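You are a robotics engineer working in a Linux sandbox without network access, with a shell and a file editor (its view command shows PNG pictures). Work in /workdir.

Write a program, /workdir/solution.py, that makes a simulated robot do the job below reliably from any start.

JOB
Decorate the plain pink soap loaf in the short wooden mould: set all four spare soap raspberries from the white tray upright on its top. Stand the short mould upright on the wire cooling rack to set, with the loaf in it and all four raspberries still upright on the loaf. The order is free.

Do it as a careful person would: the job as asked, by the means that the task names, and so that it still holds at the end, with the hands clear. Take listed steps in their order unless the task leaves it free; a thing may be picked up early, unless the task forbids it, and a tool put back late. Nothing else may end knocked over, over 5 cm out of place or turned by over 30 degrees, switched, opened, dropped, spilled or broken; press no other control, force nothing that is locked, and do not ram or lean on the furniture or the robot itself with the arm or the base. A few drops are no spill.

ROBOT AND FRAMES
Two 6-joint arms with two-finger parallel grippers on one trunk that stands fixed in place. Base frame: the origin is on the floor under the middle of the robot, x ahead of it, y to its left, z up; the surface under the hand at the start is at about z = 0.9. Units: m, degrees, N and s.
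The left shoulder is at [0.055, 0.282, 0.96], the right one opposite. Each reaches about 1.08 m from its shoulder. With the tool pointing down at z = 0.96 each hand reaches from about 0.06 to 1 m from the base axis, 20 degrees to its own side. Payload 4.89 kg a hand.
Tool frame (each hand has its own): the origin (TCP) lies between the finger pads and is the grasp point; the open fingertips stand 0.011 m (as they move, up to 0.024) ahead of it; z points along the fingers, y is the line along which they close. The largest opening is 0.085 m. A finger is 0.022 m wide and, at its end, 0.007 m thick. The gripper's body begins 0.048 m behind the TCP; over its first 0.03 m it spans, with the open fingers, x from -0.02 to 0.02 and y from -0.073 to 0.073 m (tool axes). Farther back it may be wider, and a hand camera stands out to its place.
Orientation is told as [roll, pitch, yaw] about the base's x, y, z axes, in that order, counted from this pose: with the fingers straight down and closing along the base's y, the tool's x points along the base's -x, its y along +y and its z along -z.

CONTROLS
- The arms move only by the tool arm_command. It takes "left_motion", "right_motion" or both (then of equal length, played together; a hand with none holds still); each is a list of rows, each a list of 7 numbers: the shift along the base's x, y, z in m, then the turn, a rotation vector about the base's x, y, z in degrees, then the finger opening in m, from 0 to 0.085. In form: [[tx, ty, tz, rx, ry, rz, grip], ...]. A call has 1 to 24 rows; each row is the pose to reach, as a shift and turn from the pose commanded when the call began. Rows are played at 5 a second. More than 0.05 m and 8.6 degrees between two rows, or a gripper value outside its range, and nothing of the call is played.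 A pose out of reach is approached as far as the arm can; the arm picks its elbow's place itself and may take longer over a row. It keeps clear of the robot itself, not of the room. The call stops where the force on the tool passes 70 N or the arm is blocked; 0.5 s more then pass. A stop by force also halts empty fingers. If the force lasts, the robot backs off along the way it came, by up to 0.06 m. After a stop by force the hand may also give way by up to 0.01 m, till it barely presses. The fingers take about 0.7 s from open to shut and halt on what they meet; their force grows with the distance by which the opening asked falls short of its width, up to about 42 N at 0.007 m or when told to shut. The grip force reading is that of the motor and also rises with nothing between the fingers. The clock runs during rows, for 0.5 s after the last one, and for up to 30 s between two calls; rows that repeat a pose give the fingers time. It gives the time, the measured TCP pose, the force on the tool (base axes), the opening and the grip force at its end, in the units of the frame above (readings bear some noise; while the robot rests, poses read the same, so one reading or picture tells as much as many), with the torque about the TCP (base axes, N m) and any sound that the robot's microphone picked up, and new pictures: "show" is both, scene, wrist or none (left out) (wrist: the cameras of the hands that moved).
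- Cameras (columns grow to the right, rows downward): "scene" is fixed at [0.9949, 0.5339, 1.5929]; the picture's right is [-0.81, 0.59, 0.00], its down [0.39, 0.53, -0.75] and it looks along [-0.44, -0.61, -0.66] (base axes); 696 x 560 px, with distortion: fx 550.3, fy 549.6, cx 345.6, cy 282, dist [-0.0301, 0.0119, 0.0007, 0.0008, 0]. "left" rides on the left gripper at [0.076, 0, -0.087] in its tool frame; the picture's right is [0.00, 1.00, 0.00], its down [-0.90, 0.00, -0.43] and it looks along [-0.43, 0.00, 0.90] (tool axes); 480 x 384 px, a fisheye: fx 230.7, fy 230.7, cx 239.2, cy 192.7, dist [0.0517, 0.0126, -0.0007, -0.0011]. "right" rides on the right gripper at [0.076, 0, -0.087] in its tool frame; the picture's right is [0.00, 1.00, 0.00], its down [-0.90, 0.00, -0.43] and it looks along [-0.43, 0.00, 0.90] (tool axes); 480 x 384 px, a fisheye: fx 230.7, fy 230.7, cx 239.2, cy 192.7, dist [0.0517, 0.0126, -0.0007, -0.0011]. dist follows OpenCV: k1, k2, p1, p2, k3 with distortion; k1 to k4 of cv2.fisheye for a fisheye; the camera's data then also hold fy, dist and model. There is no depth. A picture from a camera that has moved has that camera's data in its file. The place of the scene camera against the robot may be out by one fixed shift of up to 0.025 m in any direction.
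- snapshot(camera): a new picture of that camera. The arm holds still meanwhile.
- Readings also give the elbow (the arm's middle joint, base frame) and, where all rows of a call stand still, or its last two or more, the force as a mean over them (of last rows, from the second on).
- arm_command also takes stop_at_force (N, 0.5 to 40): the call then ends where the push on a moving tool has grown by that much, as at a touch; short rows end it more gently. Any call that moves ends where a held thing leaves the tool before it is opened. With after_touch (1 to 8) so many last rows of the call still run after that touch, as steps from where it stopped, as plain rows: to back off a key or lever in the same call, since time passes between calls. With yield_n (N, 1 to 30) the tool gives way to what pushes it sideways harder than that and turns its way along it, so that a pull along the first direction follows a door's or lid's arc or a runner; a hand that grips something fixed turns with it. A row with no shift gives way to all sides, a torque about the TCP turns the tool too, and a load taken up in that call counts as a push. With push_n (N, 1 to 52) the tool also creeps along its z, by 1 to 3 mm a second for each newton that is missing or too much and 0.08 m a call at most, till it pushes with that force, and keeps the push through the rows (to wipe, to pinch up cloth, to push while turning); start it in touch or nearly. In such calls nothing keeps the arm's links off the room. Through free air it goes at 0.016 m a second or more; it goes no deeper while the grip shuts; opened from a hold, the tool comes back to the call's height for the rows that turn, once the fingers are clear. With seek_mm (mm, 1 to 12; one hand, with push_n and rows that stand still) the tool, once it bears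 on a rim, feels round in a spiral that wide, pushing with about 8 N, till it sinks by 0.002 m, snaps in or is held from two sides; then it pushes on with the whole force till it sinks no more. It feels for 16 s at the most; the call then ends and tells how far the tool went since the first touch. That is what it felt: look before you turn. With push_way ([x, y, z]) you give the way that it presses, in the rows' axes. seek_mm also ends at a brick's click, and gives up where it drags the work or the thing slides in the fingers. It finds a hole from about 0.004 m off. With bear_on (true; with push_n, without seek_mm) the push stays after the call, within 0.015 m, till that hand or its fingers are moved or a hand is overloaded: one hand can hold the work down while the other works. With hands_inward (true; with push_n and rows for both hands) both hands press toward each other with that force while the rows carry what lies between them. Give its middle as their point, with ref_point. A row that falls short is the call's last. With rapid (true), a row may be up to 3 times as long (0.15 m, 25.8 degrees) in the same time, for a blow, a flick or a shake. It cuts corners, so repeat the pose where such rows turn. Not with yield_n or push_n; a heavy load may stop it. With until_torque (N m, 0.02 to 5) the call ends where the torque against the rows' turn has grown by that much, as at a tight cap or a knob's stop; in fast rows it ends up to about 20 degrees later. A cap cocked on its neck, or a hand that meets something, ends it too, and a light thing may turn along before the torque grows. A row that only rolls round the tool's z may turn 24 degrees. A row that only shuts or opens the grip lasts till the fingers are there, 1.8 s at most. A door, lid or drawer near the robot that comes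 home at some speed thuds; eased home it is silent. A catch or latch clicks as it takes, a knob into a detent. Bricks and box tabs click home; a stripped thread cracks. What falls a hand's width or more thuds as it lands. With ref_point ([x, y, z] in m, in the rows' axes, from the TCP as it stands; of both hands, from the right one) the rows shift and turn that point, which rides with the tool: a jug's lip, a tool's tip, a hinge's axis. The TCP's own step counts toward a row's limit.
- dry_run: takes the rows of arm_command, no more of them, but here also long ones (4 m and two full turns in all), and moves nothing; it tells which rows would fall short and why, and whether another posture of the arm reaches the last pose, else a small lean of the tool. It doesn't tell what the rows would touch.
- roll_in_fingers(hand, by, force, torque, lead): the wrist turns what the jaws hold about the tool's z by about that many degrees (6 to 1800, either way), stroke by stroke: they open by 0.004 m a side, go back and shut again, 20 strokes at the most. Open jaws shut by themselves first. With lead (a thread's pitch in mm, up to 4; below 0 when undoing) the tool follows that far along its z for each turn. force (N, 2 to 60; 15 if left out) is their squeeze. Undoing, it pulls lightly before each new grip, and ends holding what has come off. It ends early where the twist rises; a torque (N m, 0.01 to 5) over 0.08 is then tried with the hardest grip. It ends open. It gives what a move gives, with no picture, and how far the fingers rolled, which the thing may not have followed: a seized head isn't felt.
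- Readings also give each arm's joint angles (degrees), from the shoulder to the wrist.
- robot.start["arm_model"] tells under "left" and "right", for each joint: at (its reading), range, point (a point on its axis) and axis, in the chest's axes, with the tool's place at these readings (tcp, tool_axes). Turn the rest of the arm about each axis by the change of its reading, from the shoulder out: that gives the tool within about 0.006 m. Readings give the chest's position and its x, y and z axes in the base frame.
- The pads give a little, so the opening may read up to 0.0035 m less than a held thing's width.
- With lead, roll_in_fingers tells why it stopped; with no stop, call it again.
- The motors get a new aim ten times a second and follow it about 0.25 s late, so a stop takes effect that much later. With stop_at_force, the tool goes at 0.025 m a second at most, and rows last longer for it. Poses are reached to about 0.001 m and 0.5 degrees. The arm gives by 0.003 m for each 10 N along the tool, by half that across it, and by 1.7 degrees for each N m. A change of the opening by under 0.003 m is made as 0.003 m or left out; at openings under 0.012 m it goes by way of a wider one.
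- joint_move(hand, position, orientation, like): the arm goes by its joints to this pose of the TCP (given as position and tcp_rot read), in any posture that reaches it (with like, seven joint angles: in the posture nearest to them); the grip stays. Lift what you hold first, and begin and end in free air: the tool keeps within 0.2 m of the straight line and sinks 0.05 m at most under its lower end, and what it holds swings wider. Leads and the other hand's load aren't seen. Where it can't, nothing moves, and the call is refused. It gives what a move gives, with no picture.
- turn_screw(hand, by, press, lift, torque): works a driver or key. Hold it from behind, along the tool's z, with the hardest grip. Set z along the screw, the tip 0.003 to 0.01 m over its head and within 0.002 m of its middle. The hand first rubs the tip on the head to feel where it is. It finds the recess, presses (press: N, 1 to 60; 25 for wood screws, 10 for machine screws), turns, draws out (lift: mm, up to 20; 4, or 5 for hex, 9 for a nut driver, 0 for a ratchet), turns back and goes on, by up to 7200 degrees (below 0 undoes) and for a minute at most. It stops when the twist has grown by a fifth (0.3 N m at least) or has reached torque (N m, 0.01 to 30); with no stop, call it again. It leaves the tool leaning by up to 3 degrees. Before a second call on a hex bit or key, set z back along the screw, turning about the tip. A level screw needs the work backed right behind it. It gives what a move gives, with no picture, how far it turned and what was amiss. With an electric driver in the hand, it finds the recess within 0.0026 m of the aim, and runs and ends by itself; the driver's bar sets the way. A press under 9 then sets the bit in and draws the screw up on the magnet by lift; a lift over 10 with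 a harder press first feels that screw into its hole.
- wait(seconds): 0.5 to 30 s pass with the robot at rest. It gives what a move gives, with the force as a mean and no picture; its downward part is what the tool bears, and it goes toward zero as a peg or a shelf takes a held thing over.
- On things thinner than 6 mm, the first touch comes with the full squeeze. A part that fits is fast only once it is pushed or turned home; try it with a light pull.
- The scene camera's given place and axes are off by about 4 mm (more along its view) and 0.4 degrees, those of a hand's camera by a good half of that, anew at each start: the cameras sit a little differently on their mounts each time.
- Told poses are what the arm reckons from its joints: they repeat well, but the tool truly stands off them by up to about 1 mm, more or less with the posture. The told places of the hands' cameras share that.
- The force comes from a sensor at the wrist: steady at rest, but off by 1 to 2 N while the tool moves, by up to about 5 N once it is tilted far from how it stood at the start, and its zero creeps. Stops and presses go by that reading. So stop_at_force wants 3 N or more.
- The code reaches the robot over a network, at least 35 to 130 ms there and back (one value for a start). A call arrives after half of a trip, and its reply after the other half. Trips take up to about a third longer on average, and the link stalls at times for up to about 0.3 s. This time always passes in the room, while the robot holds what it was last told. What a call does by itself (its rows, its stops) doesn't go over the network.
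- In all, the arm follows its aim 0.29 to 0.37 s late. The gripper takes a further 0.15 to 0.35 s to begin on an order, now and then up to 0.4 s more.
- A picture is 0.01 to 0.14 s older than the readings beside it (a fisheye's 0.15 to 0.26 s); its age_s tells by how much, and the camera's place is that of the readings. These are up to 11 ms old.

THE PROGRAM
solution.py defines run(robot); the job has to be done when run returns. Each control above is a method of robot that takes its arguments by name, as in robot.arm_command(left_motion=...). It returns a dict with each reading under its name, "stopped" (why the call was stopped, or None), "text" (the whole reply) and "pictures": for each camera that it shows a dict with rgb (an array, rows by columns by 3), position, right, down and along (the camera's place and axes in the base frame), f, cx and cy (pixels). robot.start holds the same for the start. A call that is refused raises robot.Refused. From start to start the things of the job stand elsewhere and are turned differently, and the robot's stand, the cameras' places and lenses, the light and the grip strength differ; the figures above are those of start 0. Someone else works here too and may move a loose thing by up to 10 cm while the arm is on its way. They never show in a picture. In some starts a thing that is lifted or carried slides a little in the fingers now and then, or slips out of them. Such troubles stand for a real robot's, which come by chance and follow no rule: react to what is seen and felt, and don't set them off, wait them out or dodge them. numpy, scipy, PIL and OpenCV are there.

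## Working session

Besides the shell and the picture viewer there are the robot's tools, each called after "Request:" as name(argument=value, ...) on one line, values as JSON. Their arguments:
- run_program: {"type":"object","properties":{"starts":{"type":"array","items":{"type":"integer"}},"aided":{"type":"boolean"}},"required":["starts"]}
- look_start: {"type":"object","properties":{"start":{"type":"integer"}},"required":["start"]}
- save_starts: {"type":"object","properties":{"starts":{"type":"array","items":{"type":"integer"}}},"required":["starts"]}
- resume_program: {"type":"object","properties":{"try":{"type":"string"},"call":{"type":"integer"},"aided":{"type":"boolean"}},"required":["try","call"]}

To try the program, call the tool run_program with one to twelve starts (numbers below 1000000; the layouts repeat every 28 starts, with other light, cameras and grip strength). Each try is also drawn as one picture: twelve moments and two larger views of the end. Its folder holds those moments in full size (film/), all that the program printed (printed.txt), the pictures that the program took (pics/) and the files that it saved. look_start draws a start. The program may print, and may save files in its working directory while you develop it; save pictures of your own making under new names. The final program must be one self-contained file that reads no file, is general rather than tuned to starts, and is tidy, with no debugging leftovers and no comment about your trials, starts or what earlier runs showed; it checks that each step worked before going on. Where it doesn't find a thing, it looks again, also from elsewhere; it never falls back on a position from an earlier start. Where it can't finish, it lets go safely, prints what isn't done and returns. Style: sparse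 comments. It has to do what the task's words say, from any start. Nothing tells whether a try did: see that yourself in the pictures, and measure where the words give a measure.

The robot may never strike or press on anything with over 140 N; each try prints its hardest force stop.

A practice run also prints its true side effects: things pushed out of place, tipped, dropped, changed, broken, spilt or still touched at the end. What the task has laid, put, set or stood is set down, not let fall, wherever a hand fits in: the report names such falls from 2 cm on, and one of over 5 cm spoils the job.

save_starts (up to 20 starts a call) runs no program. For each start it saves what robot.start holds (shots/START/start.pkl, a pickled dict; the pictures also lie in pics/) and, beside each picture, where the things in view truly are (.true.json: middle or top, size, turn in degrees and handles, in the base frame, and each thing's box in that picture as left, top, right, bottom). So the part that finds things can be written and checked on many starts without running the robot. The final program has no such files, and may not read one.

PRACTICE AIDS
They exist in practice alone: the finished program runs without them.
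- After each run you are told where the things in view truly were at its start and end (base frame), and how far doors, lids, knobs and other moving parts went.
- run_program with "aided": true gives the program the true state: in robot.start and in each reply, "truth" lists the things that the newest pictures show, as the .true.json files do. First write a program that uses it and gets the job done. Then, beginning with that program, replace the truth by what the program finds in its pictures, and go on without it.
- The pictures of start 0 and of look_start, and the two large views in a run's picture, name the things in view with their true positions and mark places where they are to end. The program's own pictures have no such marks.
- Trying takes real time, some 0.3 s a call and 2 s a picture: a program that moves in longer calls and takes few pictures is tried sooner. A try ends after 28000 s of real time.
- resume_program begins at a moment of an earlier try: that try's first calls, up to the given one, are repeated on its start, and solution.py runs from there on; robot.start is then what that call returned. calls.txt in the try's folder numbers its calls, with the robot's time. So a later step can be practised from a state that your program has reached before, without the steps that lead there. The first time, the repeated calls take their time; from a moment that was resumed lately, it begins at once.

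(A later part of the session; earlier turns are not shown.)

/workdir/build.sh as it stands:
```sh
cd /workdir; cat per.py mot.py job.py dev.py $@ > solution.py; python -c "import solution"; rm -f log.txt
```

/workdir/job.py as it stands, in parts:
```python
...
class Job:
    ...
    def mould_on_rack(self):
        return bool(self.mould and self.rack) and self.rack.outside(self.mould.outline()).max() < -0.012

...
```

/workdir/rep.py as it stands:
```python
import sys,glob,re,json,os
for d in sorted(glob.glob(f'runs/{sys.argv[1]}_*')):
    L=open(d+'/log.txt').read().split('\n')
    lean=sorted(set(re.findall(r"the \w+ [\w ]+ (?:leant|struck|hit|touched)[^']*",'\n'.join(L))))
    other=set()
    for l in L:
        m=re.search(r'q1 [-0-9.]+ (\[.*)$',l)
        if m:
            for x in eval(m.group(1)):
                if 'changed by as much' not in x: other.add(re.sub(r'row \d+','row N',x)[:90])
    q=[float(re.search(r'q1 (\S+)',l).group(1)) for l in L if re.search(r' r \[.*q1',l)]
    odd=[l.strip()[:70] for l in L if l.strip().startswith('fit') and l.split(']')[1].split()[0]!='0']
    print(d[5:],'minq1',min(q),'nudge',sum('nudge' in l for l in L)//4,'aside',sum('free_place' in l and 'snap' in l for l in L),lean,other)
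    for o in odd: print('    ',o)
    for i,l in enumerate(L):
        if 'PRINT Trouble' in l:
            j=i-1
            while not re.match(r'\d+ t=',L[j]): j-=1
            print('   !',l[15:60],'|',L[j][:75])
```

Request:
run_program(starts=[133,117,118,120,121,122,123,124,125,126])

```text
start 133: the program ran to its end; ended at 498 s after 249 calls; force stops 0; side effects: none; picture: runs/018_start133/film.png
truly, at the start (base frame, m): spare soap raspberry middle [0.705, 0.097, 0.91], turned -160.0 degrees; top of the plain soap loaf top [0.902, 0.13, 0.956], turned 4.0 degrees; spare soap raspberry middle [0.615, 0.047, 0.91], turned 8.0 degrees; spare soap raspberry middle [0.664, 0.053, 0.91], turned -97.0 degrees; spare soap raspberry middle [0.744, 0.075, 0.91], turned 100.0 degrees; short soap mould middle [0.902, 0.13, 0.931], turned 4.0 degrees; drying rack top [0.362, -0.271, 0.918], turned -77.0 degrees; soap raspberry middle [0.718, -0.337, 0.984], turned -51.0 degrees; lifting ribbon middle [0.69, -0.276, 0.924], its own corners [[0.717, -0.321, 0.979], [0.75, -0.294, 0.979], [0.626, -0.221, 0.9], [0.608, -0.26, 0.9]], 74% lying open; cooling rack middle [0.362, -0.271, 0.909], turned -77.0 degrees; soap raspberry middle [0.759, -0.299, 0.984], turned -51.0 degrees; soap raspberry middle [0.749, -0.347, 0.985], turned -51.0 degrees; soap raspberry middle [0.769, -0.326, 0.983], turned -51.0 degrees; embed tray middle [0.682, 0.09, 0.905], turned -90.0 degrees; soap raspberry middle [0.756, -0.384, 0.984], turned -51.0 degrees; leaf nozzle middle [0.669, -0.383, 0.91], turned 67.0 degrees
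truly, at the end (base frame, m): spare soap raspberry middle [0.308, -0.301, 0.983], turned -158.0 degrees; top of the plain soap loaf top [0.357, -0.275, 0.974], turned 28.0 degrees; spare soap raspberry middle [0.373, -0.265, 0.983], turned 83.0 degrees; spare soap raspberry middle [0.34, -0.283, 0.983], turned -143.0 degrees; spare soap raspberry middle [0.407, -0.247, 0.983], turned 129.0 degrees; short soap mould middle [0.357, -0.275, 0.949], turned 28.0 degrees; drying rack top [0.362, -0.271, 0.918], turned -77.0 degrees; embed tray middle [0.682, 0.09, 0.905], turned -90.0 degrees; plain soap loaf middle [0.357, -0.275, 0.951], turned 28.0 degrees; soap raspberry middle [0.718, -0.337, 0.984], turned -51.0 degrees
truly, parts that move: alcohol spray trigger turns from 0 (shut) to 20 (open) degrees: -0 at the start, -0 to -0 on the way, -0 at the end; top left unit drawer slides from 0 (shut) to 475 (open) mm: 0 at the start, 0 to 0 on the way, 0 at the end
Trouble: the raspberry has moved
Trouble: a move stopped: stopped in row 10 (left hand): the held thing left the tool; the commanded pose is now the measured one
Done: the mould stands on the rack with four raspberries upright on the loaf.

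start 117: the program ran to its end; ended at 329 s after 166 calls; force stops 0; side effects: none; picture: runs/018_start117/film.png
truly, at the start (base frame, m): spare soap raspberry middle [0.747, 0.177, 0.91], turned 67.0 degrees; top of the plain soap loaf top [0.9, 0.213, 0.956], turned 4.0 degrees; spare soap raspberry middle [0.635, 0.155, 0.91], turned -45.0 degrees; spare soap raspberry middle [0.708, 0.193, 0.91], turned 45.0 degrees; spare soap raspberry middle [0.692, 0.141, 0.91], turned 30.0 degrees; short soap mould middle [0.9, 0.213, 0.931], turned 4.0 degrees; drying rack top [0.451, -0.159, 0.918], turned -180.0 degrees; cooling rack middle [0.451, -0.159, 0.909], turned -180.0 degrees; embed tray middle [0.68, 0.173, 0.905], turned -90.0 degrees
truly, at the end (base frame, m): spare soap raspberry middle [0.473, -0.157, 0.983], turned 66.0 degrees; top of the plain soap loaf top [0.455, -0.158, 0.974], turned 0.0 degrees; spare soap raspberry middle [0.396, -0.159, 0.983], turned -67.0 degrees; spare soap raspberry middle [0.511, -0.157, 0.983], turned 21.0 degrees; spare soap raspberry middle [0.435, -0.156, 0.983], turned -22.0 degrees; short soap mould middle [0.455, -0.158, 0.949], turned 0.0 degrees; embed tray middle [0.68, 0.173, 0.905], turned -90.0 degrees
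truly, parts that move: alcohol spray trigger turns from 0 (shut) to 20 (open) degrees: -0 at the start, -0 to -0 on the way, -0 at the end; top left unit drawer slides from 0 (shut) to 475 (open) mm: 0 at the start, 0 to 0 on the way, 0 at the end
Done: the mould stands on the rack with four raspberries upright on the loaf.

start 118: the program ran to its end; ended at 293 s after 158 calls; force stops 0; side effects: none; picture: runs/018_start118/film.png
truly, at the start (base frame, m): spare soap raspberry middle [0.609, 0.159, 0.91], turned 115.0 degrees; top of the plain soap loaf top [0.857, 0.18, 0.956], turned 4.0 degrees; spare soap raspberry middle [0.688, 0.102, 0.91], turned -164.0 degrees; spare soap raspberry middle [0.661, 0.168, 0.91], turned 40.0 degrees; spare soap raspberry middle [0.636, 0.101, 0.91], turned -147.0 degrees; short soap mould middle [0.857, 0.18, 0.931], turned 4.0 degrees; drying rack top [0.407, -0.1, 0.918], turned -90.0 degrees; cooling rack middle [0.407, -0.1, 0.909], turned -90.0 degrees; embed tray middle [0.637, 0.14, 0.905], turned -90.0 degrees; lifting ribbon middle [0.74, -0.226, 0.924], its own corners [[0.767, -0.27, 0.979], [0.8, -0.243, 0.979], [0.676, -0.171, 0.9], [0.658, -0.209, 0.9]], 74% lying open; soap raspberry middle [0.768, -0.287, 0.984], turned -51.0 degrees; plain soap loaf middle [0.857, 0.18, 0.933], turned 4.0 degrees; soap raspberry middle [0.809, -0.249, 0.984], turned -51.0 degrees; soap raspberry middle [0.799, -0.297, 0.985], turned -51.0 degrees; leaf nozzle middle [0.719, -0.333, 0.91], turned 67.0 degrees; soap raspberry middle [0.819, -0.276, 0.983], turned -51.0 degrees
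truly, at the end (base frame, m): spare soap raspberry middle [0.366, -0.107, 0.983], turned 86.0 degrees; top of the plain soap loaf top [0.423, -0.101, 0.974], turned 0.0 degrees; spare soap raspberry middle [0.444, -0.104, 0.983], turned 112.0 degrees; spare soap raspberry middle [0.48, -0.104, 0.983], turned 21.0 degrees; spare soap raspberry middle [0.407, -0.104, 0.983], turned 139.0 degrees; short soap mould middle [0.423, -0.101, 0.949], turned 0.0 degrees; embed tray middle [0.637, 0.14, 0.905], turned -90.0 degrees
truly, parts that move: alcohol spray trigger turns from 0 (shut) to 20 (open) degrees: -0 at the start, -0 to -0 on the way, -0 at the end; top left unit drawer slides from 0 (shut) to 475 (open) mm: 0 at the start, 0 to 0 on the way, 0 at the end; second left unit drawer slides from 0 (shut) to 475 (open) mm: 0 at the start, 0 to 0 on the way, 0 at the end
Done: the mould stands on the rack with four raspberries upright on the loaf.

start 120: the program ran to its end; ended at 320 s after 159 calls; force stops 0; side effects: none; picture: runs/018_start120/film.png
truly, at the start (base frame, m): spare soap raspberry middle [0.679, 0.063, 0.91], turned 167.0 degrees; top of the plain soap loaf top [0.895, 0.13, 0.956], turned 4.0 degrees; spare soap raspberry middle [0.72, 0.041, 0.91], turned 37.0 degrees; spare soap raspberry middle [0.636, 0.045, 0.91], turned 16.0 degrees; spare soap raspberry middle [0.723, 0.097, 0.91], turned -68.0 degrees; short soap mould middle [0.895, 0.13, 0.931], turned 4.0 degrees; drying rack top [0.415, -0.092, 0.918], turned -92.0 degrees; cooling rack middle [0.415, -0.092, 0.909], turned -92.0 degrees; embed tray middle [0.675, 0.09, 0.905], turned -90.0 degrees; lifting ribbon middle [0.69, -0.276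, 0.924], its own corners [[0.717, -0.321, 0.979], [0.75, -0.294, 0.979], [0.626, -0.221, 0.9], [0.608, -0.26, 0.9]], 74% lying open; soap raspberry middle [0.718, -0.337, 0.984], turned -51.0 degrees; soap raspberry middle [0.759, -0.299, 0.984], turned -51.0 degrees; soap raspberry middle [0.749, -0.347, 0.985], turned -51.0 degrees; soap raspberry middle [0.769, -0.326, 0.983], turned -51.0 degrees
truly, at the end (base frame, m): spare soap raspberry middle [0.36, -0.095, 0.983], turned 157.0 degrees; top of the plain soap loaf top [0.417, -0.095, 0.974], turned 0.0 degrees; spare soap raspberry middle [0.436, -0.094, 0.983], turned -53.0 degrees; spare soap raspberry middle [0.399, -0.094, 0.983], turned 112.0 degrees; spare soap raspberry middle [0.473, -0.094, 0.983], turned -98.0 degrees; short soap mould middle [0.417, -0.095, 0.949], turned 0.0 degrees; embed tray middle [0.675, 0.09, 0.905], turned -90.0 degrees; soap raspberry middle [0.718, -0.337, 0.984], turned -51.0 degrees
truly, parts that move: alcohol spray trigger turns from 0 (shut) to 20 (open) degrees: -0 at the start, -0 to -0 on the way, -0 at the end; top left unit drawer slides from 0 (shut) to 475 (open) mm: 0 at the start, 0 to 0 on the way, 0 at the end
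Done: the mould stands on the rack with four raspberries upright on the loaf.

start 121: the program ran to its end; ended at 287 s after 157 calls; force stops 0; side effects: none; picture: runs/018_start121/film.png
truly, at the start (base frame, m): spare soap raspberry middle [0.725, 0.12, 0.91], turned -101.0 degrees; top of the plain soap loaf top [0.903, 0.13, 0.956], turned 4.0 degrees; spare soap raspberry middle [0.686, 0.067, 0.91], turned -80.0 degrees; spare soap raspberry middle [0.643, 0.064, 0.91], turned -69.0 degrees; spare soap raspberry middle [0.727, 0.072, 0.91], turned -108.0 degrees; short soap mould middle [0.903, 0.13, 0.931], turned 4.0 degrees; drying rack top [0.395, -0.101, 0.918], turned -95.0 degrees; cooling rack middle [0.395, -0.101, 0.909], turned -95.0 degrees; embed tray middle [0.683, 0.09, 0.905], turned -90.0 degrees; lifting ribbon middle [0.69, -0.276, 0.924], its own corners [[0.717, -0.32, 0.979], [0.75, -0.293, 0.979], [0.626, -0.221, 0.9], [0.608, -0.259, 0.9]], 74% lying open; soap raspberry middle [0.718, -0.337, 0.984], turned -51.0 degrees; soap raspberry middle [0.759, -0.299, 0.984], turned -51.0 degrees; soap raspberry middle [0.749, -0.347, 0.985], turned -51.0 degrees; soap raspberry middle [0.769, -0.326, 0.983], turned -51.0 degrees; leaf nozzle middle [0.669, -0.383, 0.91], turned 67.0 degrees; soap raspberry middle [0.756, -0.383, 0.984], turned -51.0 degrees
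truly, at the end (base frame, m): spare soap raspberry middle [0.413, -0.102, 0.983], turned -112.0 degrees; top of the plain soap loaf top [0.393, -0.103, 0.974], turned 0.0 degrees; spare soap raspberry middle [0.337, -0.1, 0.983], turned -112.0 degrees; spare soap raspberry middle [0.45, -0.102, 0.983], turned -100.0 degrees; spare soap raspberry middle [0.374, -0.102, 0.983], turned -138.0 degrees; short soap mould middle [0.393, -0.103, 0.949], turned 0.0 degrees; embed tray middle [0.683, 0.091, 0.905], turned -90.0 degrees; soap raspberry middle [0.718, -0.337, 0.984], turned -51.0 degrees
truly, parts that move: alcohol spray trigger turns from 0 (shut) to 20 (open) degrees: -0 at the start, -0 to -0 on the way, -0 at the end; top left unit drawer slides from 0 (shut) to 475 (open) mm: 0 at the start, 0 to 0 on the way, 0 at the end; second left unit drawer slides from 0 (shut) to 475 (open) mm: 0 at the start, 0 to 0 on the way, 0 at the end
Done: the mould stands on the rack with four raspberries upright on the loaf.

start 122: the program ran to its end; ended at 423 s after 219 calls; force stops 0; side effects: none; picture: runs/018_start122/film.png
truly, at the start (base frame, m): spare soap raspberry middle [0.727, 0.043, 0.91], turned 103.0 degrees; top of the plain soap loaf top [0.888, 0.13, 0.956], turned 4.0 degrees; spare soap raspberry middle [0.631, 0.079, 0.91], turned 5.0 degrees; spare soap raspberry middle [0.731, 0.135, 0.91], turned 161.0 degrees; spare soap raspberry middle [0.675, 0.129, 0.91], turned -2.0 degrees; short soap mould middle [0.888, 0.13, 0.931], turned 4.0 degrees; drying rack top [0.438, -0.15, 0.918], turned -90.0 degrees; cooling rack middle [0.438, -0.15, 0.909], turned -90.0 degrees; embed tray middle [0.668, 0.09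, 0.905], turned -90.0 degrees
truly, at the end (base frame, m): spare soap raspberry middle [0.423, -0.148, 0.983], turned 69.0 degrees; top of the plain soap loaf top [0.442, -0.15, 0.974], turned 0.0 degrees; spare soap raspberry middle [0.384, -0.149, 0.983], turned -22.0 degrees; spare soap raspberry middle [0.46, -0.149, 0.983], turned 98.0 degrees; spare soap raspberry middle [0.498, -0.149, 0.983], turned -91.0 degrees; short soap mould middle [0.442, -0.15, 0.949], turned 0.0 degrees; embed tray middle [0.668, 0.09, 0.905], turned -90.0 degrees; soap raspberry middle [0.718, -0.337, 0.984], turned -51.0 degrees
truly, parts that move: alcohol spray trigger turns from 0 (shut) to 20 (open) degrees: -0 at the start, -0 to -0 on the way, -0 at the end
Trouble: the raspberry has moved
Done: the mould stands on the rack with four raspberries upright on the loaf.

start 123: the program ran to its end; ended at 302 s after 156 calls; force stops 0; side effects: none; picture: runs/018_start123/film.png
truly, at the start (base frame, m): spare soap raspberry middle [0.624, 0.07, 0.91], turned -90.0 degrees; top of the plain soap loaf top [0.894, 0.08, 0.956], turned 4.0 degrees; spare soap raspberry middle [0.732, 0.059, 0.91], turned -131.0 degrees; spare soap raspberry middle [0.644, 0.02, 0.91], turned 144.0 degrees; spare soap raspberry middle [0.667, 0.07, 0.91], turned 125.0 degrees; short soap mould middle [0.894, 0.08, 0.931], turned 4.0 degrees; drying rack top [0.397, -0.181, 0.918], turned -73.0 degrees; cooling rack middle [0.397, -0.181, 0.909], turned -73.0 degrees; lifting ribbon middle [0.69, -0.326, 0.924], its own corners [[0.717, -0.371, 0.979], [0.75, -0.344, 0.979], [0.626, -0.271, 0.9], [0.608, -0.31, 0.9]], 74% lying open; soap raspberry middle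 [0.718, -0.387, 0.984], turned -51.0 degrees; soap raspberry middle [0.759, -0.349, 0.984], turned -51.0 degrees; embed tray middle [0.674, 0.04, 0.905], turned -90.0 degrees; soap raspberry middle [0.769, -0.376, 0.983], turned -51.0 degrees; soap raspberry middle [0.749, -0.397, 0.985], turned -51.0 degrees; soap raspberry middle [0.797, -0.392, 0.986], turned -51.0 degrees; soap raspberry middle [0.776, -0.415, 0.983], turned -51.0 degrees
truly, at the end (base frame, m): spare soap raspberry middle [0.39, -0.191, 0.983], turned -118.0 degrees; top of the plain soap loaf top [0.408, -0.186, 0.974], turned 17.0 degrees; spare soap raspberry middle [0.425, -0.181, 0.983], turned -114.0 degrees; spare soap raspberry middle [0.353, -0.199, 0.983], turned 130.0 degrees; spare soap raspberry middle [0.463, -0.17, 0.983], turned 97.0 degrees; short soap mould middle [0.408, -0.186, 0.949], turned 17.0 degrees; soap raspberry middle [0.718, -0.387, 0.984], turned -51.0 degrees
truly, parts that move: alcohol spray trigger turns from 0 (shut) to 20 (open) degrees: -0 at the start, -0 to -0 on the way, -0 at the end; top left unit drawer slides from 0 (shut) to 475 (open) mm: 0 at the start, 0 to 0 on the way, 0 at the end
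Done: the mould stands on the rack with four raspberries upright on the loaf.

start 124: the program ran to its end; ended at 339 s after 168 calls; force stops 0; side effects: none; picture: runs/018_start124/film.png
truly, at the start (base frame, m): spare soap raspberry middle [0.675, 0.222, 0.91], turned 106.0 degrees; top of the plain soap loaf top [0.85, 0.236, 0.956], turned 4.0 degrees; spare soap raspberry middle [0.593, 0.179, 0.91], turned -85.0 degrees; spare soap raspberry middle [0.576, 0.229, 0.91], turned 48.0 degrees; spare soap raspberry middle [0.669, 0.15, 0.91], turned -40.0 degrees; short soap mould middle [0.85, 0.236, 0.931], turned 4.0 degrees; drying rack top [0.384, -0.074, 0.918], turned 86.0 degrees; cooling rack middle [0.384, -0.074, 0.909], turned 86.0 degrees; lifting ribbon middle [0.69, -0.226, 0.924], its own corners [[0.717, -0.271, 0.979], [0.75, -0.244, 0.979], [0.626, -0.171, 0.9], [0.608, -0.21, 0.9]], 74% lying open; embed tray middle [0.63, 0.196, 0.905], turned -90.0 degrees; soap raspberry middle [0.718, -0.287, 0.984], turned -51.0 degrees; soap raspberry middle [0.759, -0.249, 0.984], turned -51.0 degrees; soap raspberry middle [0.749, -0.297, 0.985], turned -51.0 degrees; soap raspberry middle [0.769, -0.276, 0.983], turned -51.0 degrees; leaf nozzle middle [0.669, -0.333, 0.91], turned 67.0 degrees; plain soap loaf middle [0.85, 0.236, 0.933], turned 4.0 degrees
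truly, at the end (base frame, m): spare soap raspberry middle [0.443, -0.07, 0.983], turned 67.0 degrees; top of the plain soap loaf top [0.386, -0.071, 0.974], turned 0.0 degrees; spare soap raspberry middle [0.326, -0.072, 0.983], turned -114.0 degrees; spare soap raspberry middle [0.367, -0.07, 0.983], turned 49.0 degrees; spare soap raspberry middle [0.406, -0.07, 0.983], turned 66.0 degrees; short soap mould middle [0.386, -0.071, 0.949], turned 0.0 degrees; embed tray middle [0.63, 0.196, 0.905], turned -90.0 degrees
truly, parts that move: alcohol spray trigger turns from 0 (shut) to 20 (open) degrees: -0 at the start, -0 to -0 on the way, -0 at the end; top left unit drawer slides from 0 (shut) to 475 (open) mm: 0 at the start, 0 to 0 on the way, 0 at the end; second left unit drawer slides from 0 (shut) to 475 (open) mm: 0 at the start, 0 to 0 on the way, 0 at the end
Trouble: the raspberry has moved
Done: the mould stands on the rack with four raspberries upright on the loaf.

start 125: the program ran to its end; ended at 295 s after 156 calls; force stops 0; side effects: none; picture: runs/018_start125/film.png
truly, at the start (base frame, m): spare soap raspberry middle [0.692, 0.116, 0.91], turned -49.0 degrees; top of the plain soap loaf top [0.85, 0.177, 0.956], turned 4.0 degrees; spare soap raspberry middle [0.681, 0.186, 0.91], turned -63.0 degrees; spare soap raspberry middle [0.592, 0.133, 0.91], turned 90.0 degrees; spare soap raspberry middle [0.641, 0.12, 0.91], turned 61.0 degrees; short soap mould middle [0.85, 0.177, 0.931], turned 4.0 degrees; drying rack top [0.35, -0.076, 0.918], turned -88.0 degrees; cooling rack middle [0.35, -0.076, 0.909], turned -88.0 degrees; embed tray middle [0.63, 0.137, 0.905], turned -90.0 degrees; lifting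 ribbon middle [0.69, -0.276, 0.924], its own corners [[0.717, -0.321, 0.979], [0.75, -0.294, 0.979], [0.626, -0.221, 0.9], [0.608, -0.26, 0.9]], 74% lying open; soap raspberry middle [0.718, -0.337, 0.984], turned -51.0 degrees; soap raspberry middle [0.759, -0.299, 0.984], turned -51.0 degrees; soap raspberry middle [0.749, -0.347, 0.985], turned -51.0 degrees; soap raspberry middle [0.769, -0.326, 0.983], turned -51.0 degrees
truly, at the end (base frame, m): spare soap raspberry middle [0.34, -0.076, 0.983], turned -45.0 degrees; top of the plain soap loaf top [0.359, -0.076, 0.974], turned 3.0 degrees; spare soap raspberry middle [0.377, -0.074, 0.983], turned -156.0 degrees; spare soap raspberry middle [0.416, -0.071, 0.983], turned 70.0 degrees; spare soap raspberry middle [0.301, -0.08, 0.983], turned 25.0 degrees; short soap mould middle [0.359, -0.076, 0.949], turned 3.0 degrees; drying rack top [0.35, -0.076, 0.918], turned -88.0 degrees; embed tray middle [0.63, 0.137, 0.905], turned -90.0 degrees; soap raspberry middle [0.718, -0.337, 0.984], turned -51.0 degrees
truly, parts that move: alcohol spray trigger turns from 0 (shut) to 20 (open) degrees: -0 at the start, -0 to -0 on the way, -0 at the end; top left unit drawer slides from 0 (shut) to 475 (open) mm: 0 at the start, 0 to 0 on the way, 0 at the end; second left unit drawer slides from 0 (shut) to 475 (open) mm: 0 at the start, 0 to 0 on the way, 0 at the end
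Done: the mould stands on the rack with four raspberries upright on the loaf.

start 126: the program ran to its end; ended at 300 s after 156 calls; force stops 0; side effects: none; picture: runs/018_start126/film.png
truly, at the start (base frame, m): spare soap raspberry middle [0.602, 0.116, 0.91], turned -172.0 degrees; top of the plain soap loaf top [0.848, 0.13, 0.956], turned 4.0 degrees; spare soap raspberry middle [0.683, 0.116, 0.91], turned 31.0 degrees; spare soap raspberry middle [0.639, 0.095, 0.91], turned 147.0 degrees; spare soap raspberry middle [0.681, 0.07, 0.91], turned -23.0 degrees; short soap mould middle [0.848, 0.13, 0.931], turned 4.0 degrees; drying rack top [0.398, -0.15, 0.918], turned -90.0 degrees; cooling rack middle [0.398, -0.15, 0.909], turned -90.0 degrees; soap raspberry middle [0.768, -0.337, 0.984], turned -51.0 degrees; lifting ribbon middle [0.74, -0.276, 0.924], its own corners [[0.767, -0.321, 0.979], [0.8, -0.294, 0.979], [0.676, -0.221, 0.9], [0.658, -0.26, 0.9]], 74% lying open; soap raspberry middle [0.809, -0.299, 0.984], turned -51.0 degrees; embed tray middle [0.628, 0.09, 0.905], turned -90.0 degrees; soap raspberry middle [0.799, -0.347, 0.985], turned -51.0 degrees; soap raspberry middle [0.819, -0.326, 0.983], turned -51.0 degrees; leaf nozzle middle [0.719, -0.383, 0.91], turned 67.0 degrees; soap raspberry middle [0.806, -0.384, 0.984], turned -51.0 degrees
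truly, at the end (base frame, m): spare soap raspberry middle [0.389, -0.156, 0.983], turned 158.0 degrees; top of the plain soap loaf top [0.407, -0.154, 0.974], turned 0.0 degrees; spare soap raspberry middle [0.427, -0.155, 0.983], turned 24.0 degrees; spare soap raspberry middle [0.466, -0.156, 0.983], turned 114.0 degrees; spare soap raspberry middle [0.353, -0.154, 0.983], turned -54.0 degrees; short soap mould middle [0.407, -0.154, 0.949], turned 0.0 degrees; embed tray middle [0.628, 0.09, 0.905], turned -90.0 degrees
truly, parts that move: alcohol spray trigger turns from 0 (shut) to 20 (open) degrees: -0 at the start, -0 to -0 on the way, -0 at the end; top left unit drawer slides from 0 (shut) to 475 (open) mm: 0 at the start, 0 to 0 on the way, 0 at the end; second left unit drawer slides from 0 (shut) to 475 (open) mm: 0 at the start, 0 to 0 on the way, 0 at the end
Done: the mould stands on the rack with four raspberries upright on the loaf.
```

View /workdir/runs/018_start133/film.png

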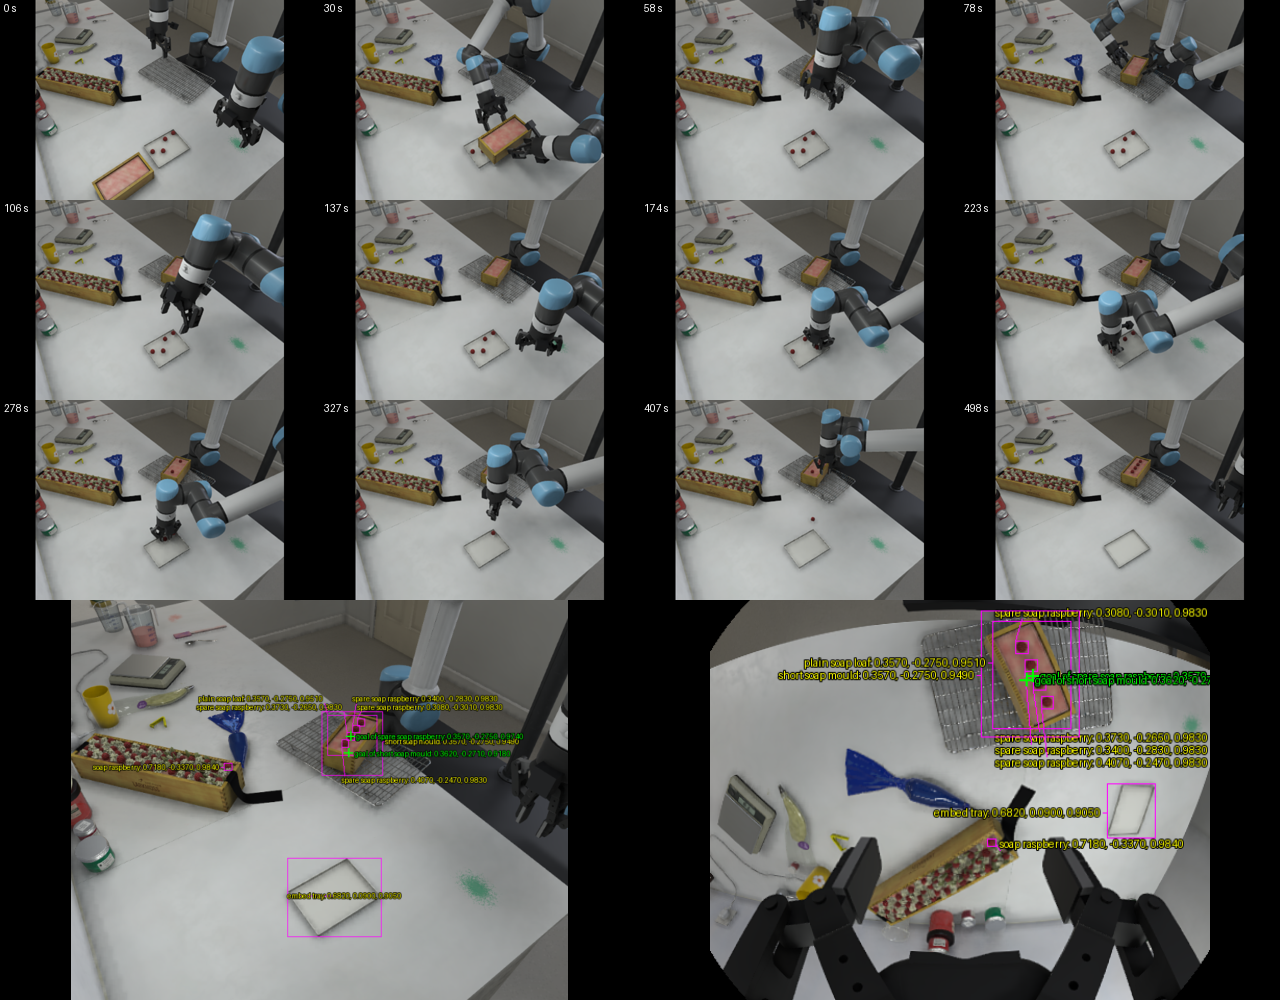

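```bash
cd /workdir && python rep.py 018 2>&1 | tail -40; cat dev.py; cat drop.py; cat lg.sh
```

```text
018_start117 minq1 -21.8 nudge 0 aside 0 [] set()
018_start118 minq1 -17.7 nudge 0 aside 0 [] set()
018_start120 minq1 -17.6 nudge 0 aside 0 [] set()
018_start121 minq1 -18.0 nudge 0 aside 0 [] set()
018_start122 minq1 -21.5 nudge 2 aside 0 [] set()
   ! the raspberry has moved | 49 t=93.2 move<travel<hover l [0.6316, 0.0809, 0.9662] [0.1, 0.1, 29.5] F [
018_start123 minq1 -24.6 nudge 0 aside 0 [] set()
018_start124 minq1 -17.7 nudge 0 aside 0 [] set()
   ! the raspberry has moved | 76 t=150.8 move<travel<hover l [0.6765, 0.2216, 0.9664] [-0.1, 0.3, 30.1] F
018_start125 minq1 -17.8 nudge 0 aside 0 [] set()
018_start126 minq1 -24.7 nudge 0 aside 0 [] set()
018_start133 minq1 -34.9 nudge 1 aside 0 [] {'stopped in row N (left hand): the held thing left the tool; the commanded pose is now the '}
   ! the raspberry has moved | 75 t=143.1 move<travel<hover l [0.7037, 0.0967, 0.9658] [-0.1, 0.2, 29.6] F
   ! a move stopped: stopped in row 10 (left hand) | 196 t=396.8 move<carry<place l [0.5383, -0.0595, 0.9701] [0.3, -0.2, -48.6]


# ---- development hooks ----
import builtins, json as _json
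_LOG = open('log.txt', 'w', buffering=1)
def log(*a): builtins.print(*a, file=_LOG)
np.set_printoptions(precision=4, suppress=True, linewidth=200)
class Spy:
    def __init__(s, robot):
        s.r = robot; s.start = robot.start; s.Refused = robot.Refused; s.n = 0; s.truth = robot.start.get('truth')
    def __getattr__(s, name):
        def call(**kw):
            import sys
            f = sys._getframe(1); who = []
            while f and len(who) < 12:
                who.append(f.f_code.co_name); f = f.f_back
            who = [w for w in who if w not in ('play', 'call', 'run', '<listcomp>', '<genexpr>', '<module>', '<dictcomp>', 'work', 'real_run', 'look_down')][:3]
            r = getattr(s.r, name)(**kw); s.n += 1
            if r.get('truth'): s.truth = r['truth']
            if name == 'dry_run': log(s.n, 'dry', r['text'][:150])
            elif name == 'snapshot':
                log(s.n, 'snap', kw['camera'], '<'.join(who))
                if r.get('truth'): _json.dump(r['truth'], open(f'truth_{s.n:03d}.json', 'w'))
                import pickle; pickle.dump(r['pictures'][kw['camera']], open(f'k{s.n:03d}_{kw["camera"]}.pkl', 'wb'))
            else:
                extra = [l[:160] for l in r['text'].split('\n') if not l.startswith(('left_', 'right_', 'time', 'chest', 'truth', 'left joints', 'right joints', 'hardest'))]
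                for h in HANDS:
                    if h + '_motion' in kw or name == 'wait':
                        log(s.n, f"t={r['time']:.1f}", '<'.join(who), h[0], r[h + '_position'], r[h + '_tcp_rot'], 'F', r[h + '_force'], 'w', r[h + '_grip_width'], 'q1', r[h + '_joint angles'][0], extra or '')
            return r
        return call
real_run = run
def _wrap(name, show):
    f = globals()[name]
    def g(*a, **k):
        r = f(*a, **k); log('   ', name, show(r, a)); return r
    globals()[name] = g
_bx = lambda r, a: r and f"{r.xy} yaw {r.yaw:.1f} z {r.z:.4f} {getattr(r,'seen',getattr(r,'rating',0)):.2f}"
for _n in ('find_mould', 'find_rack', 'find_tray'): _wrap(_n, _bx)
_wrap('calibrate', lambda r, a: (r, [len(g) for g in a[0]])); _wrap('mould_is_there', lambda r, a: r)
_wrap('find_berries', lambda r, a: [s.point.round(4).tolist() for s in r])
_fb = fit_berry
def fit_berry(spots):
    b = _fb(spots); log('    fit', len(spots), b.point, b.tilt, round(b.heading)); return b
def print(*a): log('PRINT', *a); builtins.print(*a)
def run(robot):
    real_run(Spy(robot))

_place = Job.place
_drops = [0]
_rng = np.random.default_rng()
def place(self, held, present):
    k = _drops[0]; _drops[0] += 1
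    if k >= 4: return _place(self, held, present)
    m, t = self.mould, self.tray
    s = _rng.choice([-1, 1])
    if k == 0:   # beside the mould's wall on the rack
        side = -1 if m.xy[1] > self.rack.xy[1] + 0.04 else 1
        xy, z, yaw = m.world([_rng.uniform(-0.06, 0.06), side * 0.072]), RACK_TOP, m.yaw + 90 * side
        if side < 0: xy, z, yaw = m.world([0.122, _rng.uniform(-0.03, 0.03)]), RACK_TOP, m.yaw
    elif k == 1:  # on the loaf near the rim
        xy, z, yaw = m.world([_rng.uniform(-0.06, 0.06), -0.022]), m.z + LOAF_HEIGHT, m.yaw + 90
    elif k == 2:  # tray corner
        c = np.array([s * 0.062, -0.042]); xy, z, yaw = t.world(c), TRAY_FLOOR, t.yaw + 90 + 45 * s
        if np.cos(np.radians(t.yaw)) < 0: yaw = wrap(yaw, 360)
    else:         # outside the tray's wall
        xy, z, yaw = t.xy + [_rng.uniform(-0.07, 0.07), 0.061 + 0.018], TABLE, 90
    lean = _rng.uniform(45, 60)
    goal = pose_at(lift(xy, z + 0.022), yaw, lean, part=held)
    log('DROP', k, xy, yaw, lean)
    self.arms.travel(left=raised(goal, 0.05))
    self.arms.move(step=0.02, left=goal)
    self.arms.fingers(0.03)
    raise Trouble("dropped on purpose")
Job.place = place
# usage: lg.sh run from to
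sed -e 's/"left joints allow[^"]*",\? \?//; s/"right joints allow[^"]*",\? \?//; s/np.float64//g; s/\[\]$//; s/; the commanded pose.*//; s/the force on the tool changed by as much as was asked/TOUCH/; s/ q1 [-0-9.]*//' runs/$1/log.txt | sed -n "$2,$3p" | grep -v "dry every\| snap " | cut -c1-${4:-210}
```

```bash
cd /workdir && sh lg.sh 018_start133 1 110 190
```

```text
    find_rack [ 0.3622 -0.2674] yaw -78.0 z 0.9180 0.60
1 t=2.4 move<travel<survey l [0.7203, 0.17, 1.2003] [0.0, -19.8, 0.1] F [0.1, 0.7, -0.6] w 0.0852 
1 t=2.4 move<travel<survey r [0.4363, -0.2517, 1.253] [0.0, 0.1, 12.0] F [0.4, 0.1, -0.2] w 0.0852 
    find_rack [ 0.3563 -0.2703] yaw -77.5 z 0.9180 1.00
    find_mould [0.9003 0.121 ] yaw 3.7 z 0.9009 1.00
    find_mould None
6 t=8.8 move<travel<come_beside l [0.8756, 0.2142, 1.0585] [-13.3, 41.8, 81.4] F [-0.8, -0.4, 0.2] w 0.0852 
6 t=8.8 move<travel<come_beside r [0.8791, 0.0154, 1.0593] [13.4, 42.7, -73.8] F [0.3, 0.1, 1.5] w 0.0852 
7 t=10.3 move<travel<come_beside l [0.8828, 0.2158, 1.0523] [-13.7, 44.2, 84.2] F [-1.0, -0.2, 0.3] w 0.0852 
7 t=10.3 move<travel<come_beside r [0.8943, 0.0246, 1.0531] [13.8, 43.9, -76.7] F [0.4, -0.1, 1.3] w 0.0852 
    find_mould [0.9053 0.1302] yaw 3.8 z 0.9088 1.00
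9 t=14.0 move<come_beside<move_mould l [0.8876, 0.2247, 0.9886] [-13.7, 44.2, 84.2] F [-0.6, -0.2, 0.7] w 0.0852 
9 t=14.0 move<come_beside<move_mould r [0.8995, 0.0345, 0.9887] [14.3, 44.2, -75.9] F [0.8, -0.2, 1.9] w 0.0852 
    find_mould [0.9049 0.1303] yaw 3.8 z 0.9078 1.00
11 t=16.9 move<come_beside<move_mould l [0.8858, 0.2253, 0.9424] [-14.6, 44.0, 83.6] F [-0.1, -0.6, 0.8] w 0.0852 
11 t=16.9 move<come_beside<move_mould r [0.8997, 0.0341, 0.9427] [13.4, 44.3, -77.0] F [0.7, -0.2, 1.7] w 0.0852 
    find_mould [0.9051 0.1304] yaw 3.7 z 0.9077 1.00
13 t=19.4 move<move_mould<step l [0.8901, 0.1944, 0.9428] [-13.6, 44.1, 83.9] F [-1.2, 8.5, -0.1] w 0.0856 
13 t=19.4 move<move_mould<step r [0.8979, 0.0645, 0.9427] [14.1, 44.1, -76.5] F [-0.2, -7.9, 0.3] w 0.0852 
14 t=20.6 move<move_mould<step l [0.8903, 0.1943, 0.9428] [-13.6, 43.9, 84.0] F [-0.6, 17.7, -0.6] w 0.0856 
14 t=20.6 move<move_mould<step r [0.8982, 0.0646, 0.9427] [14.0, 44.0, -76.6] F [-0.6, -18.6, 1.3] w 0.0856 
15 t=21.7 move<move_mould<step l [0.8909, 0.194, 0.9429] [-13.6, 43.8, 84.1] F [-2.0, 24.0, -0.6] w 0.0856 
15 t=21.7 move<move_mould<step r [0.899, 0.0646, 0.9425] [14.0, 43.9, -76.6] F [-0.2, -25.0, 1.6] w 0.0856 
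16 t=24.0 move_mould<step<_run_code l [0.8909, 0.194, 0.9862] [-13.4, 43.7, 84.3] F [-0.9, 22.6, -4.1] w 0.0856 
16 t=24.0 move_mould<step<_run_code r [0.8993, 0.0646, 0.9851] [13.7, 43.7, -76.8] F [1.0, -23.2, -3.4] w 0.0856 
17 t=29.5 move_mould<step<_run_code l [0.6074, 0.1939, 0.9874] [-13.5, 43.6, 84.2] F [-0.3, 33.2, -4.2] w 0.0856 
17 t=29.5 move_mould<step<_run_code r [0.616, 0.0644, 0.9853] [13.8, 43.6, -76.8] F [2.0, -33.7, -3.8] w 0.0856 
18 t=33.2 move_mould<step<_run_code l [0.4813, 0.1941, 0.9885] [-13.5, 43.6, 84.2] F [-1.3, 37.2, -3.4] w 0.0856 
18 t=33.2 move_mould<step<_run_code r [0.4895, 0.0645, 0.9859] [13.7, 43.5, -76.9] F [2.0, -37.8, -4.2] w 0.0856 
19 t=38.8 move_mould<step<_run_code l [0.3722, -0.0835, 0.9845] [-13.4, 43.5, 103.0] F [-9.0, 27.2, -6.5] w 0.0856 
19 t=38.8 move_mould<step<_run_code r [0.4209, -0.2028, 0.989] [14.4, 43.5, -57.4] F [9.7, -26.4, -1.9] w 0.0859 
20 t=42.9 move_mould<step<_run_code l [0.315, -0.2374, 0.9845] [-13.4, 43.2, 113.1] F [-13.8, 25.3, -6.3] w 0.0856 
20 t=42.9 move_mould<step<_run_code r [0.384, -0.3462, 0.9889] [14.5, 43.3, -47.3] F [14.1, -24.5, -1.7] w 0.0859 
21 t=44.8 move_mould<step<_run_code l [0.3148, -0.2372, 0.9646] [-13.4, 43.2, 113.1] F [-13.5, 24.4, -6.0] w 0.0856 
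21 t=44.8 move_mould<step<_run_code r [0.3839, -0.3459, 0.969] [14.5, 43.3, -47.3] F [13.3, -23.6, -1.9] w 0.0859 
22 t=46.0 move<set_mould_down<move_mould l [0.3148, -0.2373, 0.9621] [-13.4, 43.3, 113.1] F [-13.1, 24.3, -5.8] w 0.0856 
22 t=46.0 move<set_mould_down<move_mould r [0.3839, -0.3458, 0.9661] [14.5, 43.3, -47.3] F [13.3, -23.6, -1.6] w 0.0859 
23 t=47.1 move<set_mould_down<move_mould l [0.3148, -0.2375, 0.9612] [-14.0, 43.7, 112.6] F [-13.2, 23.6, -1.2] w 0.0856 
23 t=47.1 move<set_mould_down<move_mould r [0.3843, -0.346, 0.9634] [14.8, 43.3, -47.1] F [13.8, -23.6, -1.4] w 0.0859 
24 t=48.2 move<set_mould_down<move_mould l [0.315, -0.2376, 0.961] [-14.1, 44.1, 112.5] F [-13.5, 21.9, 3.7] w 0.0859 
24 t=48.2 move<set_mould_down<move_mould r [0.3848, -0.3459, 0.9624] [14.8, 43.4, -47.1] F [14.0, -23.5, 3.6] w 0.0859 
25 t=50.1 move<leave_mould<set_mould_down l [0.3019, -0.2172, 0.9609] [-13.7, 44.2, 112.8] F [-0.6, -0.1, -0.4] w 0.0852 
25 t=50.1 move<leave_mould<set_mould_down r [0.3981, -0.3673, 0.962] [14.8, 43.4, -47.1] F [0.1, 1.2, 1.3] w 0.0852 
26 t=52.1 move<leave_mould<set_mould_down l [0.3012, -0.2165, 1.0714] [-13.7, 44.2, 112.8] F [-0.6, -0.1, -0.9] w 0.0852 
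26 t=52.1 move<leave_mould<set_mould_down r [0.3983, -0.3673, 1.0727] [14.8, 43.4, -47.1] F [0.4, 0.3, 1.3] w 0.0852 
27 t=57.6 move<travel<survey l [0.644, 0.0989, 1.1759] [-1.5, -8.1, 22.2] F [-0.1, 0.0, -0.5] w 0.0852 
27 t=57.6 move<travel<survey r [0.4244, -0.2741, 1.22] [2.1, 8.3, 0.1] F [-0.2, 0.3, -0.7] w 0.0852 
28 t=60.3 move<travel<survey l [0.7195, 0.1698, 1.2007] [-0.2, -19.8, 0.1] F [0.0, 0.0, -0.3] w 0.0852 
28 t=60.3 move<travel<survey r [0.4308, -0.2548, 1.2527] [-0.2, -0.2, 12.4] F [0.0, 0.1, -0.1] w 0.0852 
    find_rack [ 0.3573 -0.2677] yaw -77.0 z 0.9180 1.00
    find_mould None
    find_mould [ 0.354  -0.2875] yaw 32.2 z 0.9203 1.00
33 t=66.6 move<travel<come_beside l [0.3602, -0.1534, 1.0908] [-10.4, 34.2, 97.4] F [-0.1, 0.2, -0.3] w 0.0852 
33 t=66.6 move<travel<come_beside r [0.4003, -0.3554, 1.1001] [11.1, 37.2, -40.0] F [0.2, 0.5, 1.2] w 0.0852 
34 t=69.2 move<travel<come_beside l [0.2935, -0.213, 1.0715] [-13.9, 43.9, 111.9] F [-0.3, 0.1, -0.4] w 0.0852 
34 t=69.2 move<travel<come_beside r [0.394, -0.3751, 1.0706] [13.6, 44.5, -48.2] F [0.7, 0.7, 2.0] w 0.0852 
    find_mould [ 0.3597 -0.2843] yaw 32.0 z 0.9278 1.00
36 t=72.9 move<come_beside<move_mould l [0.2983, -0.2092, 1.0056] [-14.3, 44.3, 112.1] F [-0.5, 0.4, -0.4] w 0.0852 
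36 t=72.9 move<come_beside<move_mould r [0.4001, -0.3714, 1.0054] [13.8, 44.1, -48.1] F [0.2, 0.3, 1.8] w 0.0852 
    find_mould [ 0.3596 -0.2848] yaw 32.0 z 0.9266 1.00
38 t=75.8 move<come_beside<move_mould l [0.2986, -0.2097, 0.9611] [-14.3, 44.3, 112.1] F [-0.2, 0.5, 0.1] w 0.0852 
38 t=75.8 move<come_beside<move_mould r [0.4, -0.3727, 0.9617] [14.6, 43.8, -48.0] F [0.4, 0.4, 1.8] w 0.0852 
    find_mould [ 0.3593 -0.2849] yaw 32.0 z 0.9258 1.00
40 t=78.3 move<move_mould<step l [0.315, -0.2368, 0.9609] [-13.4, 44.0, 112.8] F [-7.3, 10.6, -1.2] w 0.0856 
40 t=78.3 move<move_mould<step r [0.3844, -0.3464, 0.9612] [13.7, 43.8, -48.2] F [7.3, -8.7, -1.3] w 0.0852 
41 t=79.4 move<move_mould<step l [0.3149, -0.2372, 0.9608] [-13.5, 43.8, 112.8] F [-14.4, 24.1, -0.4] w 0.0856 
41 t=79.4 move<move_mould<step r [0.3842, -0.3463, 0.9614] [13.8, 43.5, -48.1] F [14.1, -21.1, -1.8] w 0.0856 
42 t=81.5 move_mould<step<_run_code l [0.3154, -0.2378, 0.984] [-13.2, 43.4, 113.1] F [-13.9, 23.3, -6.6] w 0.0856 
42 t=81.5 move_mould<step<_run_code r [0.3843, -0.3471, 0.9884] [13.6, 43.5, -48.3] F [14.2, -22.8, -2.3] w 0.0856 
43 t=83.2 move_mould<step<_run_code l [0.3149, -0.2377, 0.9843] [-13.2, 43.4, 113.1] F [-13.0, 23.0, -6.6] w 0.0856 
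43 t=83.2 move_mould<step<_run_code r [0.3841, -0.347, 0.9882] [13.6, 43.5, -48.2] F [13.3, -22.7, -2.3] w 0.0856 
44 t=85.4 move_mould<step<_run_code l [0.3179, -0.2216, 0.9845] [-13.2, 43.3, 109.1] F [-11.9, 24.0, -6.3] w 0.0856 
44 t=85.4 move_mould<step<_run_code r [0.3792, -0.3354, 0.9887] [13.7, 43.9, -52.1] F [12.4, -24.0, -2.0] w 0.0856 
45 t=87.3 move_mould<step<_run_code l [0.3182, -0.2216, 0.9644] [-13.2, 43.3, 109.1] F [-11.6, 24.4, -5.5] w 0.0856 
45 t=87.3 move_mould<step<_run_code r [0.3791, -0.3356, 0.9685] [13.8, 43.9, -52.1] F [11.9, -23.2, -1.4] w 0.0856 
46 t=88.4 move<set_mould_down<move_mould l [0.3177, -0.221, 0.9616] [-13.2, 43.3, 109.0] F [-11.7, 23.8, -5.4] w 0.0856 
46 t=88.4 move<set_mould_down<move_mould r [0.3786, -0.3349, 0.9661] [13.8, 43.9, -52.1] F [12.6, -22.9, -1.1] w 0.0856 
47 t=89.5 move<set_mould_down<move_mould l [0.3179, -0.2217, 0.9607] [-13.6, 43.5, 108.7] F [-10.7, 23.3, -1.4] w 0.0856 
47 t=89.5 move<set_mould_down<move_mould r [0.3793, -0.3356, 0.9628] [14.2, 43.8, -51.8] F [11.1, -23.9, -1.2] w 0.0856 
48 t=90.7 move<set_mould_down<move_mould l [0.318, -0.2217, 0.9605] [-13.8, 43.9, 108.5] F [-11.3, 21.9, 3.8] w 0.0856 
48 t=90.7 move<set_mould_down<move_mould r [0.3796, -0.3355, 0.9614] [14.3, 43.9, -51.8] F [11.4, -22.7, 4.8] w 0.0856 
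49 t=92.6 move<leave_mould<set_mould_down l [0.3066, -0.2006, 0.9603] [-13.1, 44.1, 108.9] F [-0.1, 0.2, -0.3] w 0.0852 
49 t=92.6 move<leave_mould<set_mould_down r [0.3915, -0.3574, 0.961] [14.4, 44.0, -51.7] F [-0.2, 0.6, 0.8] w 0.0852 
50 t=94.5 move<leave_mould<set_mould_down l [0.3063, -0.2002, 1.0708] [-13.0, 44.0, 108.9] F [-0.6, 0.2, -0.6] w 0.0852 
50 t=94.5 move<leave_mould<set_mould_down r [0.3921, -0.3569, 1.0712] [14.3, 43.9, -51.7] F [0.3, 0.2, 1.0] w 0.0852 
51 t=100.0 move<travel<survey l [0.6556, 0.1123, 1.1794] [-1.4, -10.1, 18.9] F [-0.6, 0.0, -0.6] w 0.0852 
51 t=100.0 move<travel<survey r [0.425, -0.2675, 1.2246] [1.4, 7.0, 1.3] F [0.0, -0.2, 0.2] w 0.0852 
52 t=102.6 move<travel<survey l [0.72, 0.1694, 1.1997] [-0.2, -19.9, 0.0] F [0.0, 0.5, -0.8] w 0.0852 
52 t=102.6 move<travel<survey r [0.4318, -0.2507, 1.2529] [0.1, 0.4, 13.1] F [0.1, 0.1, -0.1] w 0.0852 
    find_rack [ 0.3563 -0.2703] yaw -77.5 z 0.9180 1.00
    find_mould None
    find_mould [ 0.3514 -0.2738] yaw 27.9 z 0.9192 1.00
55 t=105.6 move<travel<read_loaf r [0.4696, -0.4101, 1.3505] [-0.1, -0.2, 0.1] F [0.0, 0.5, -0.2] w 0.0852 
```

```bash
cd /workdir && sed -i 's/self.rack.outside(self.mould.outline()).max() < -0.012/self.rack.outside(self.mould.outline()).max() < -0.006/' job.py && grep -n "outline()).max" job.py && sh build.sh drop.py
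```

```text
81:        return bool(self.mould and self.rack) and self.rack.outside(self.mould.outline()).max() < -0.006
```

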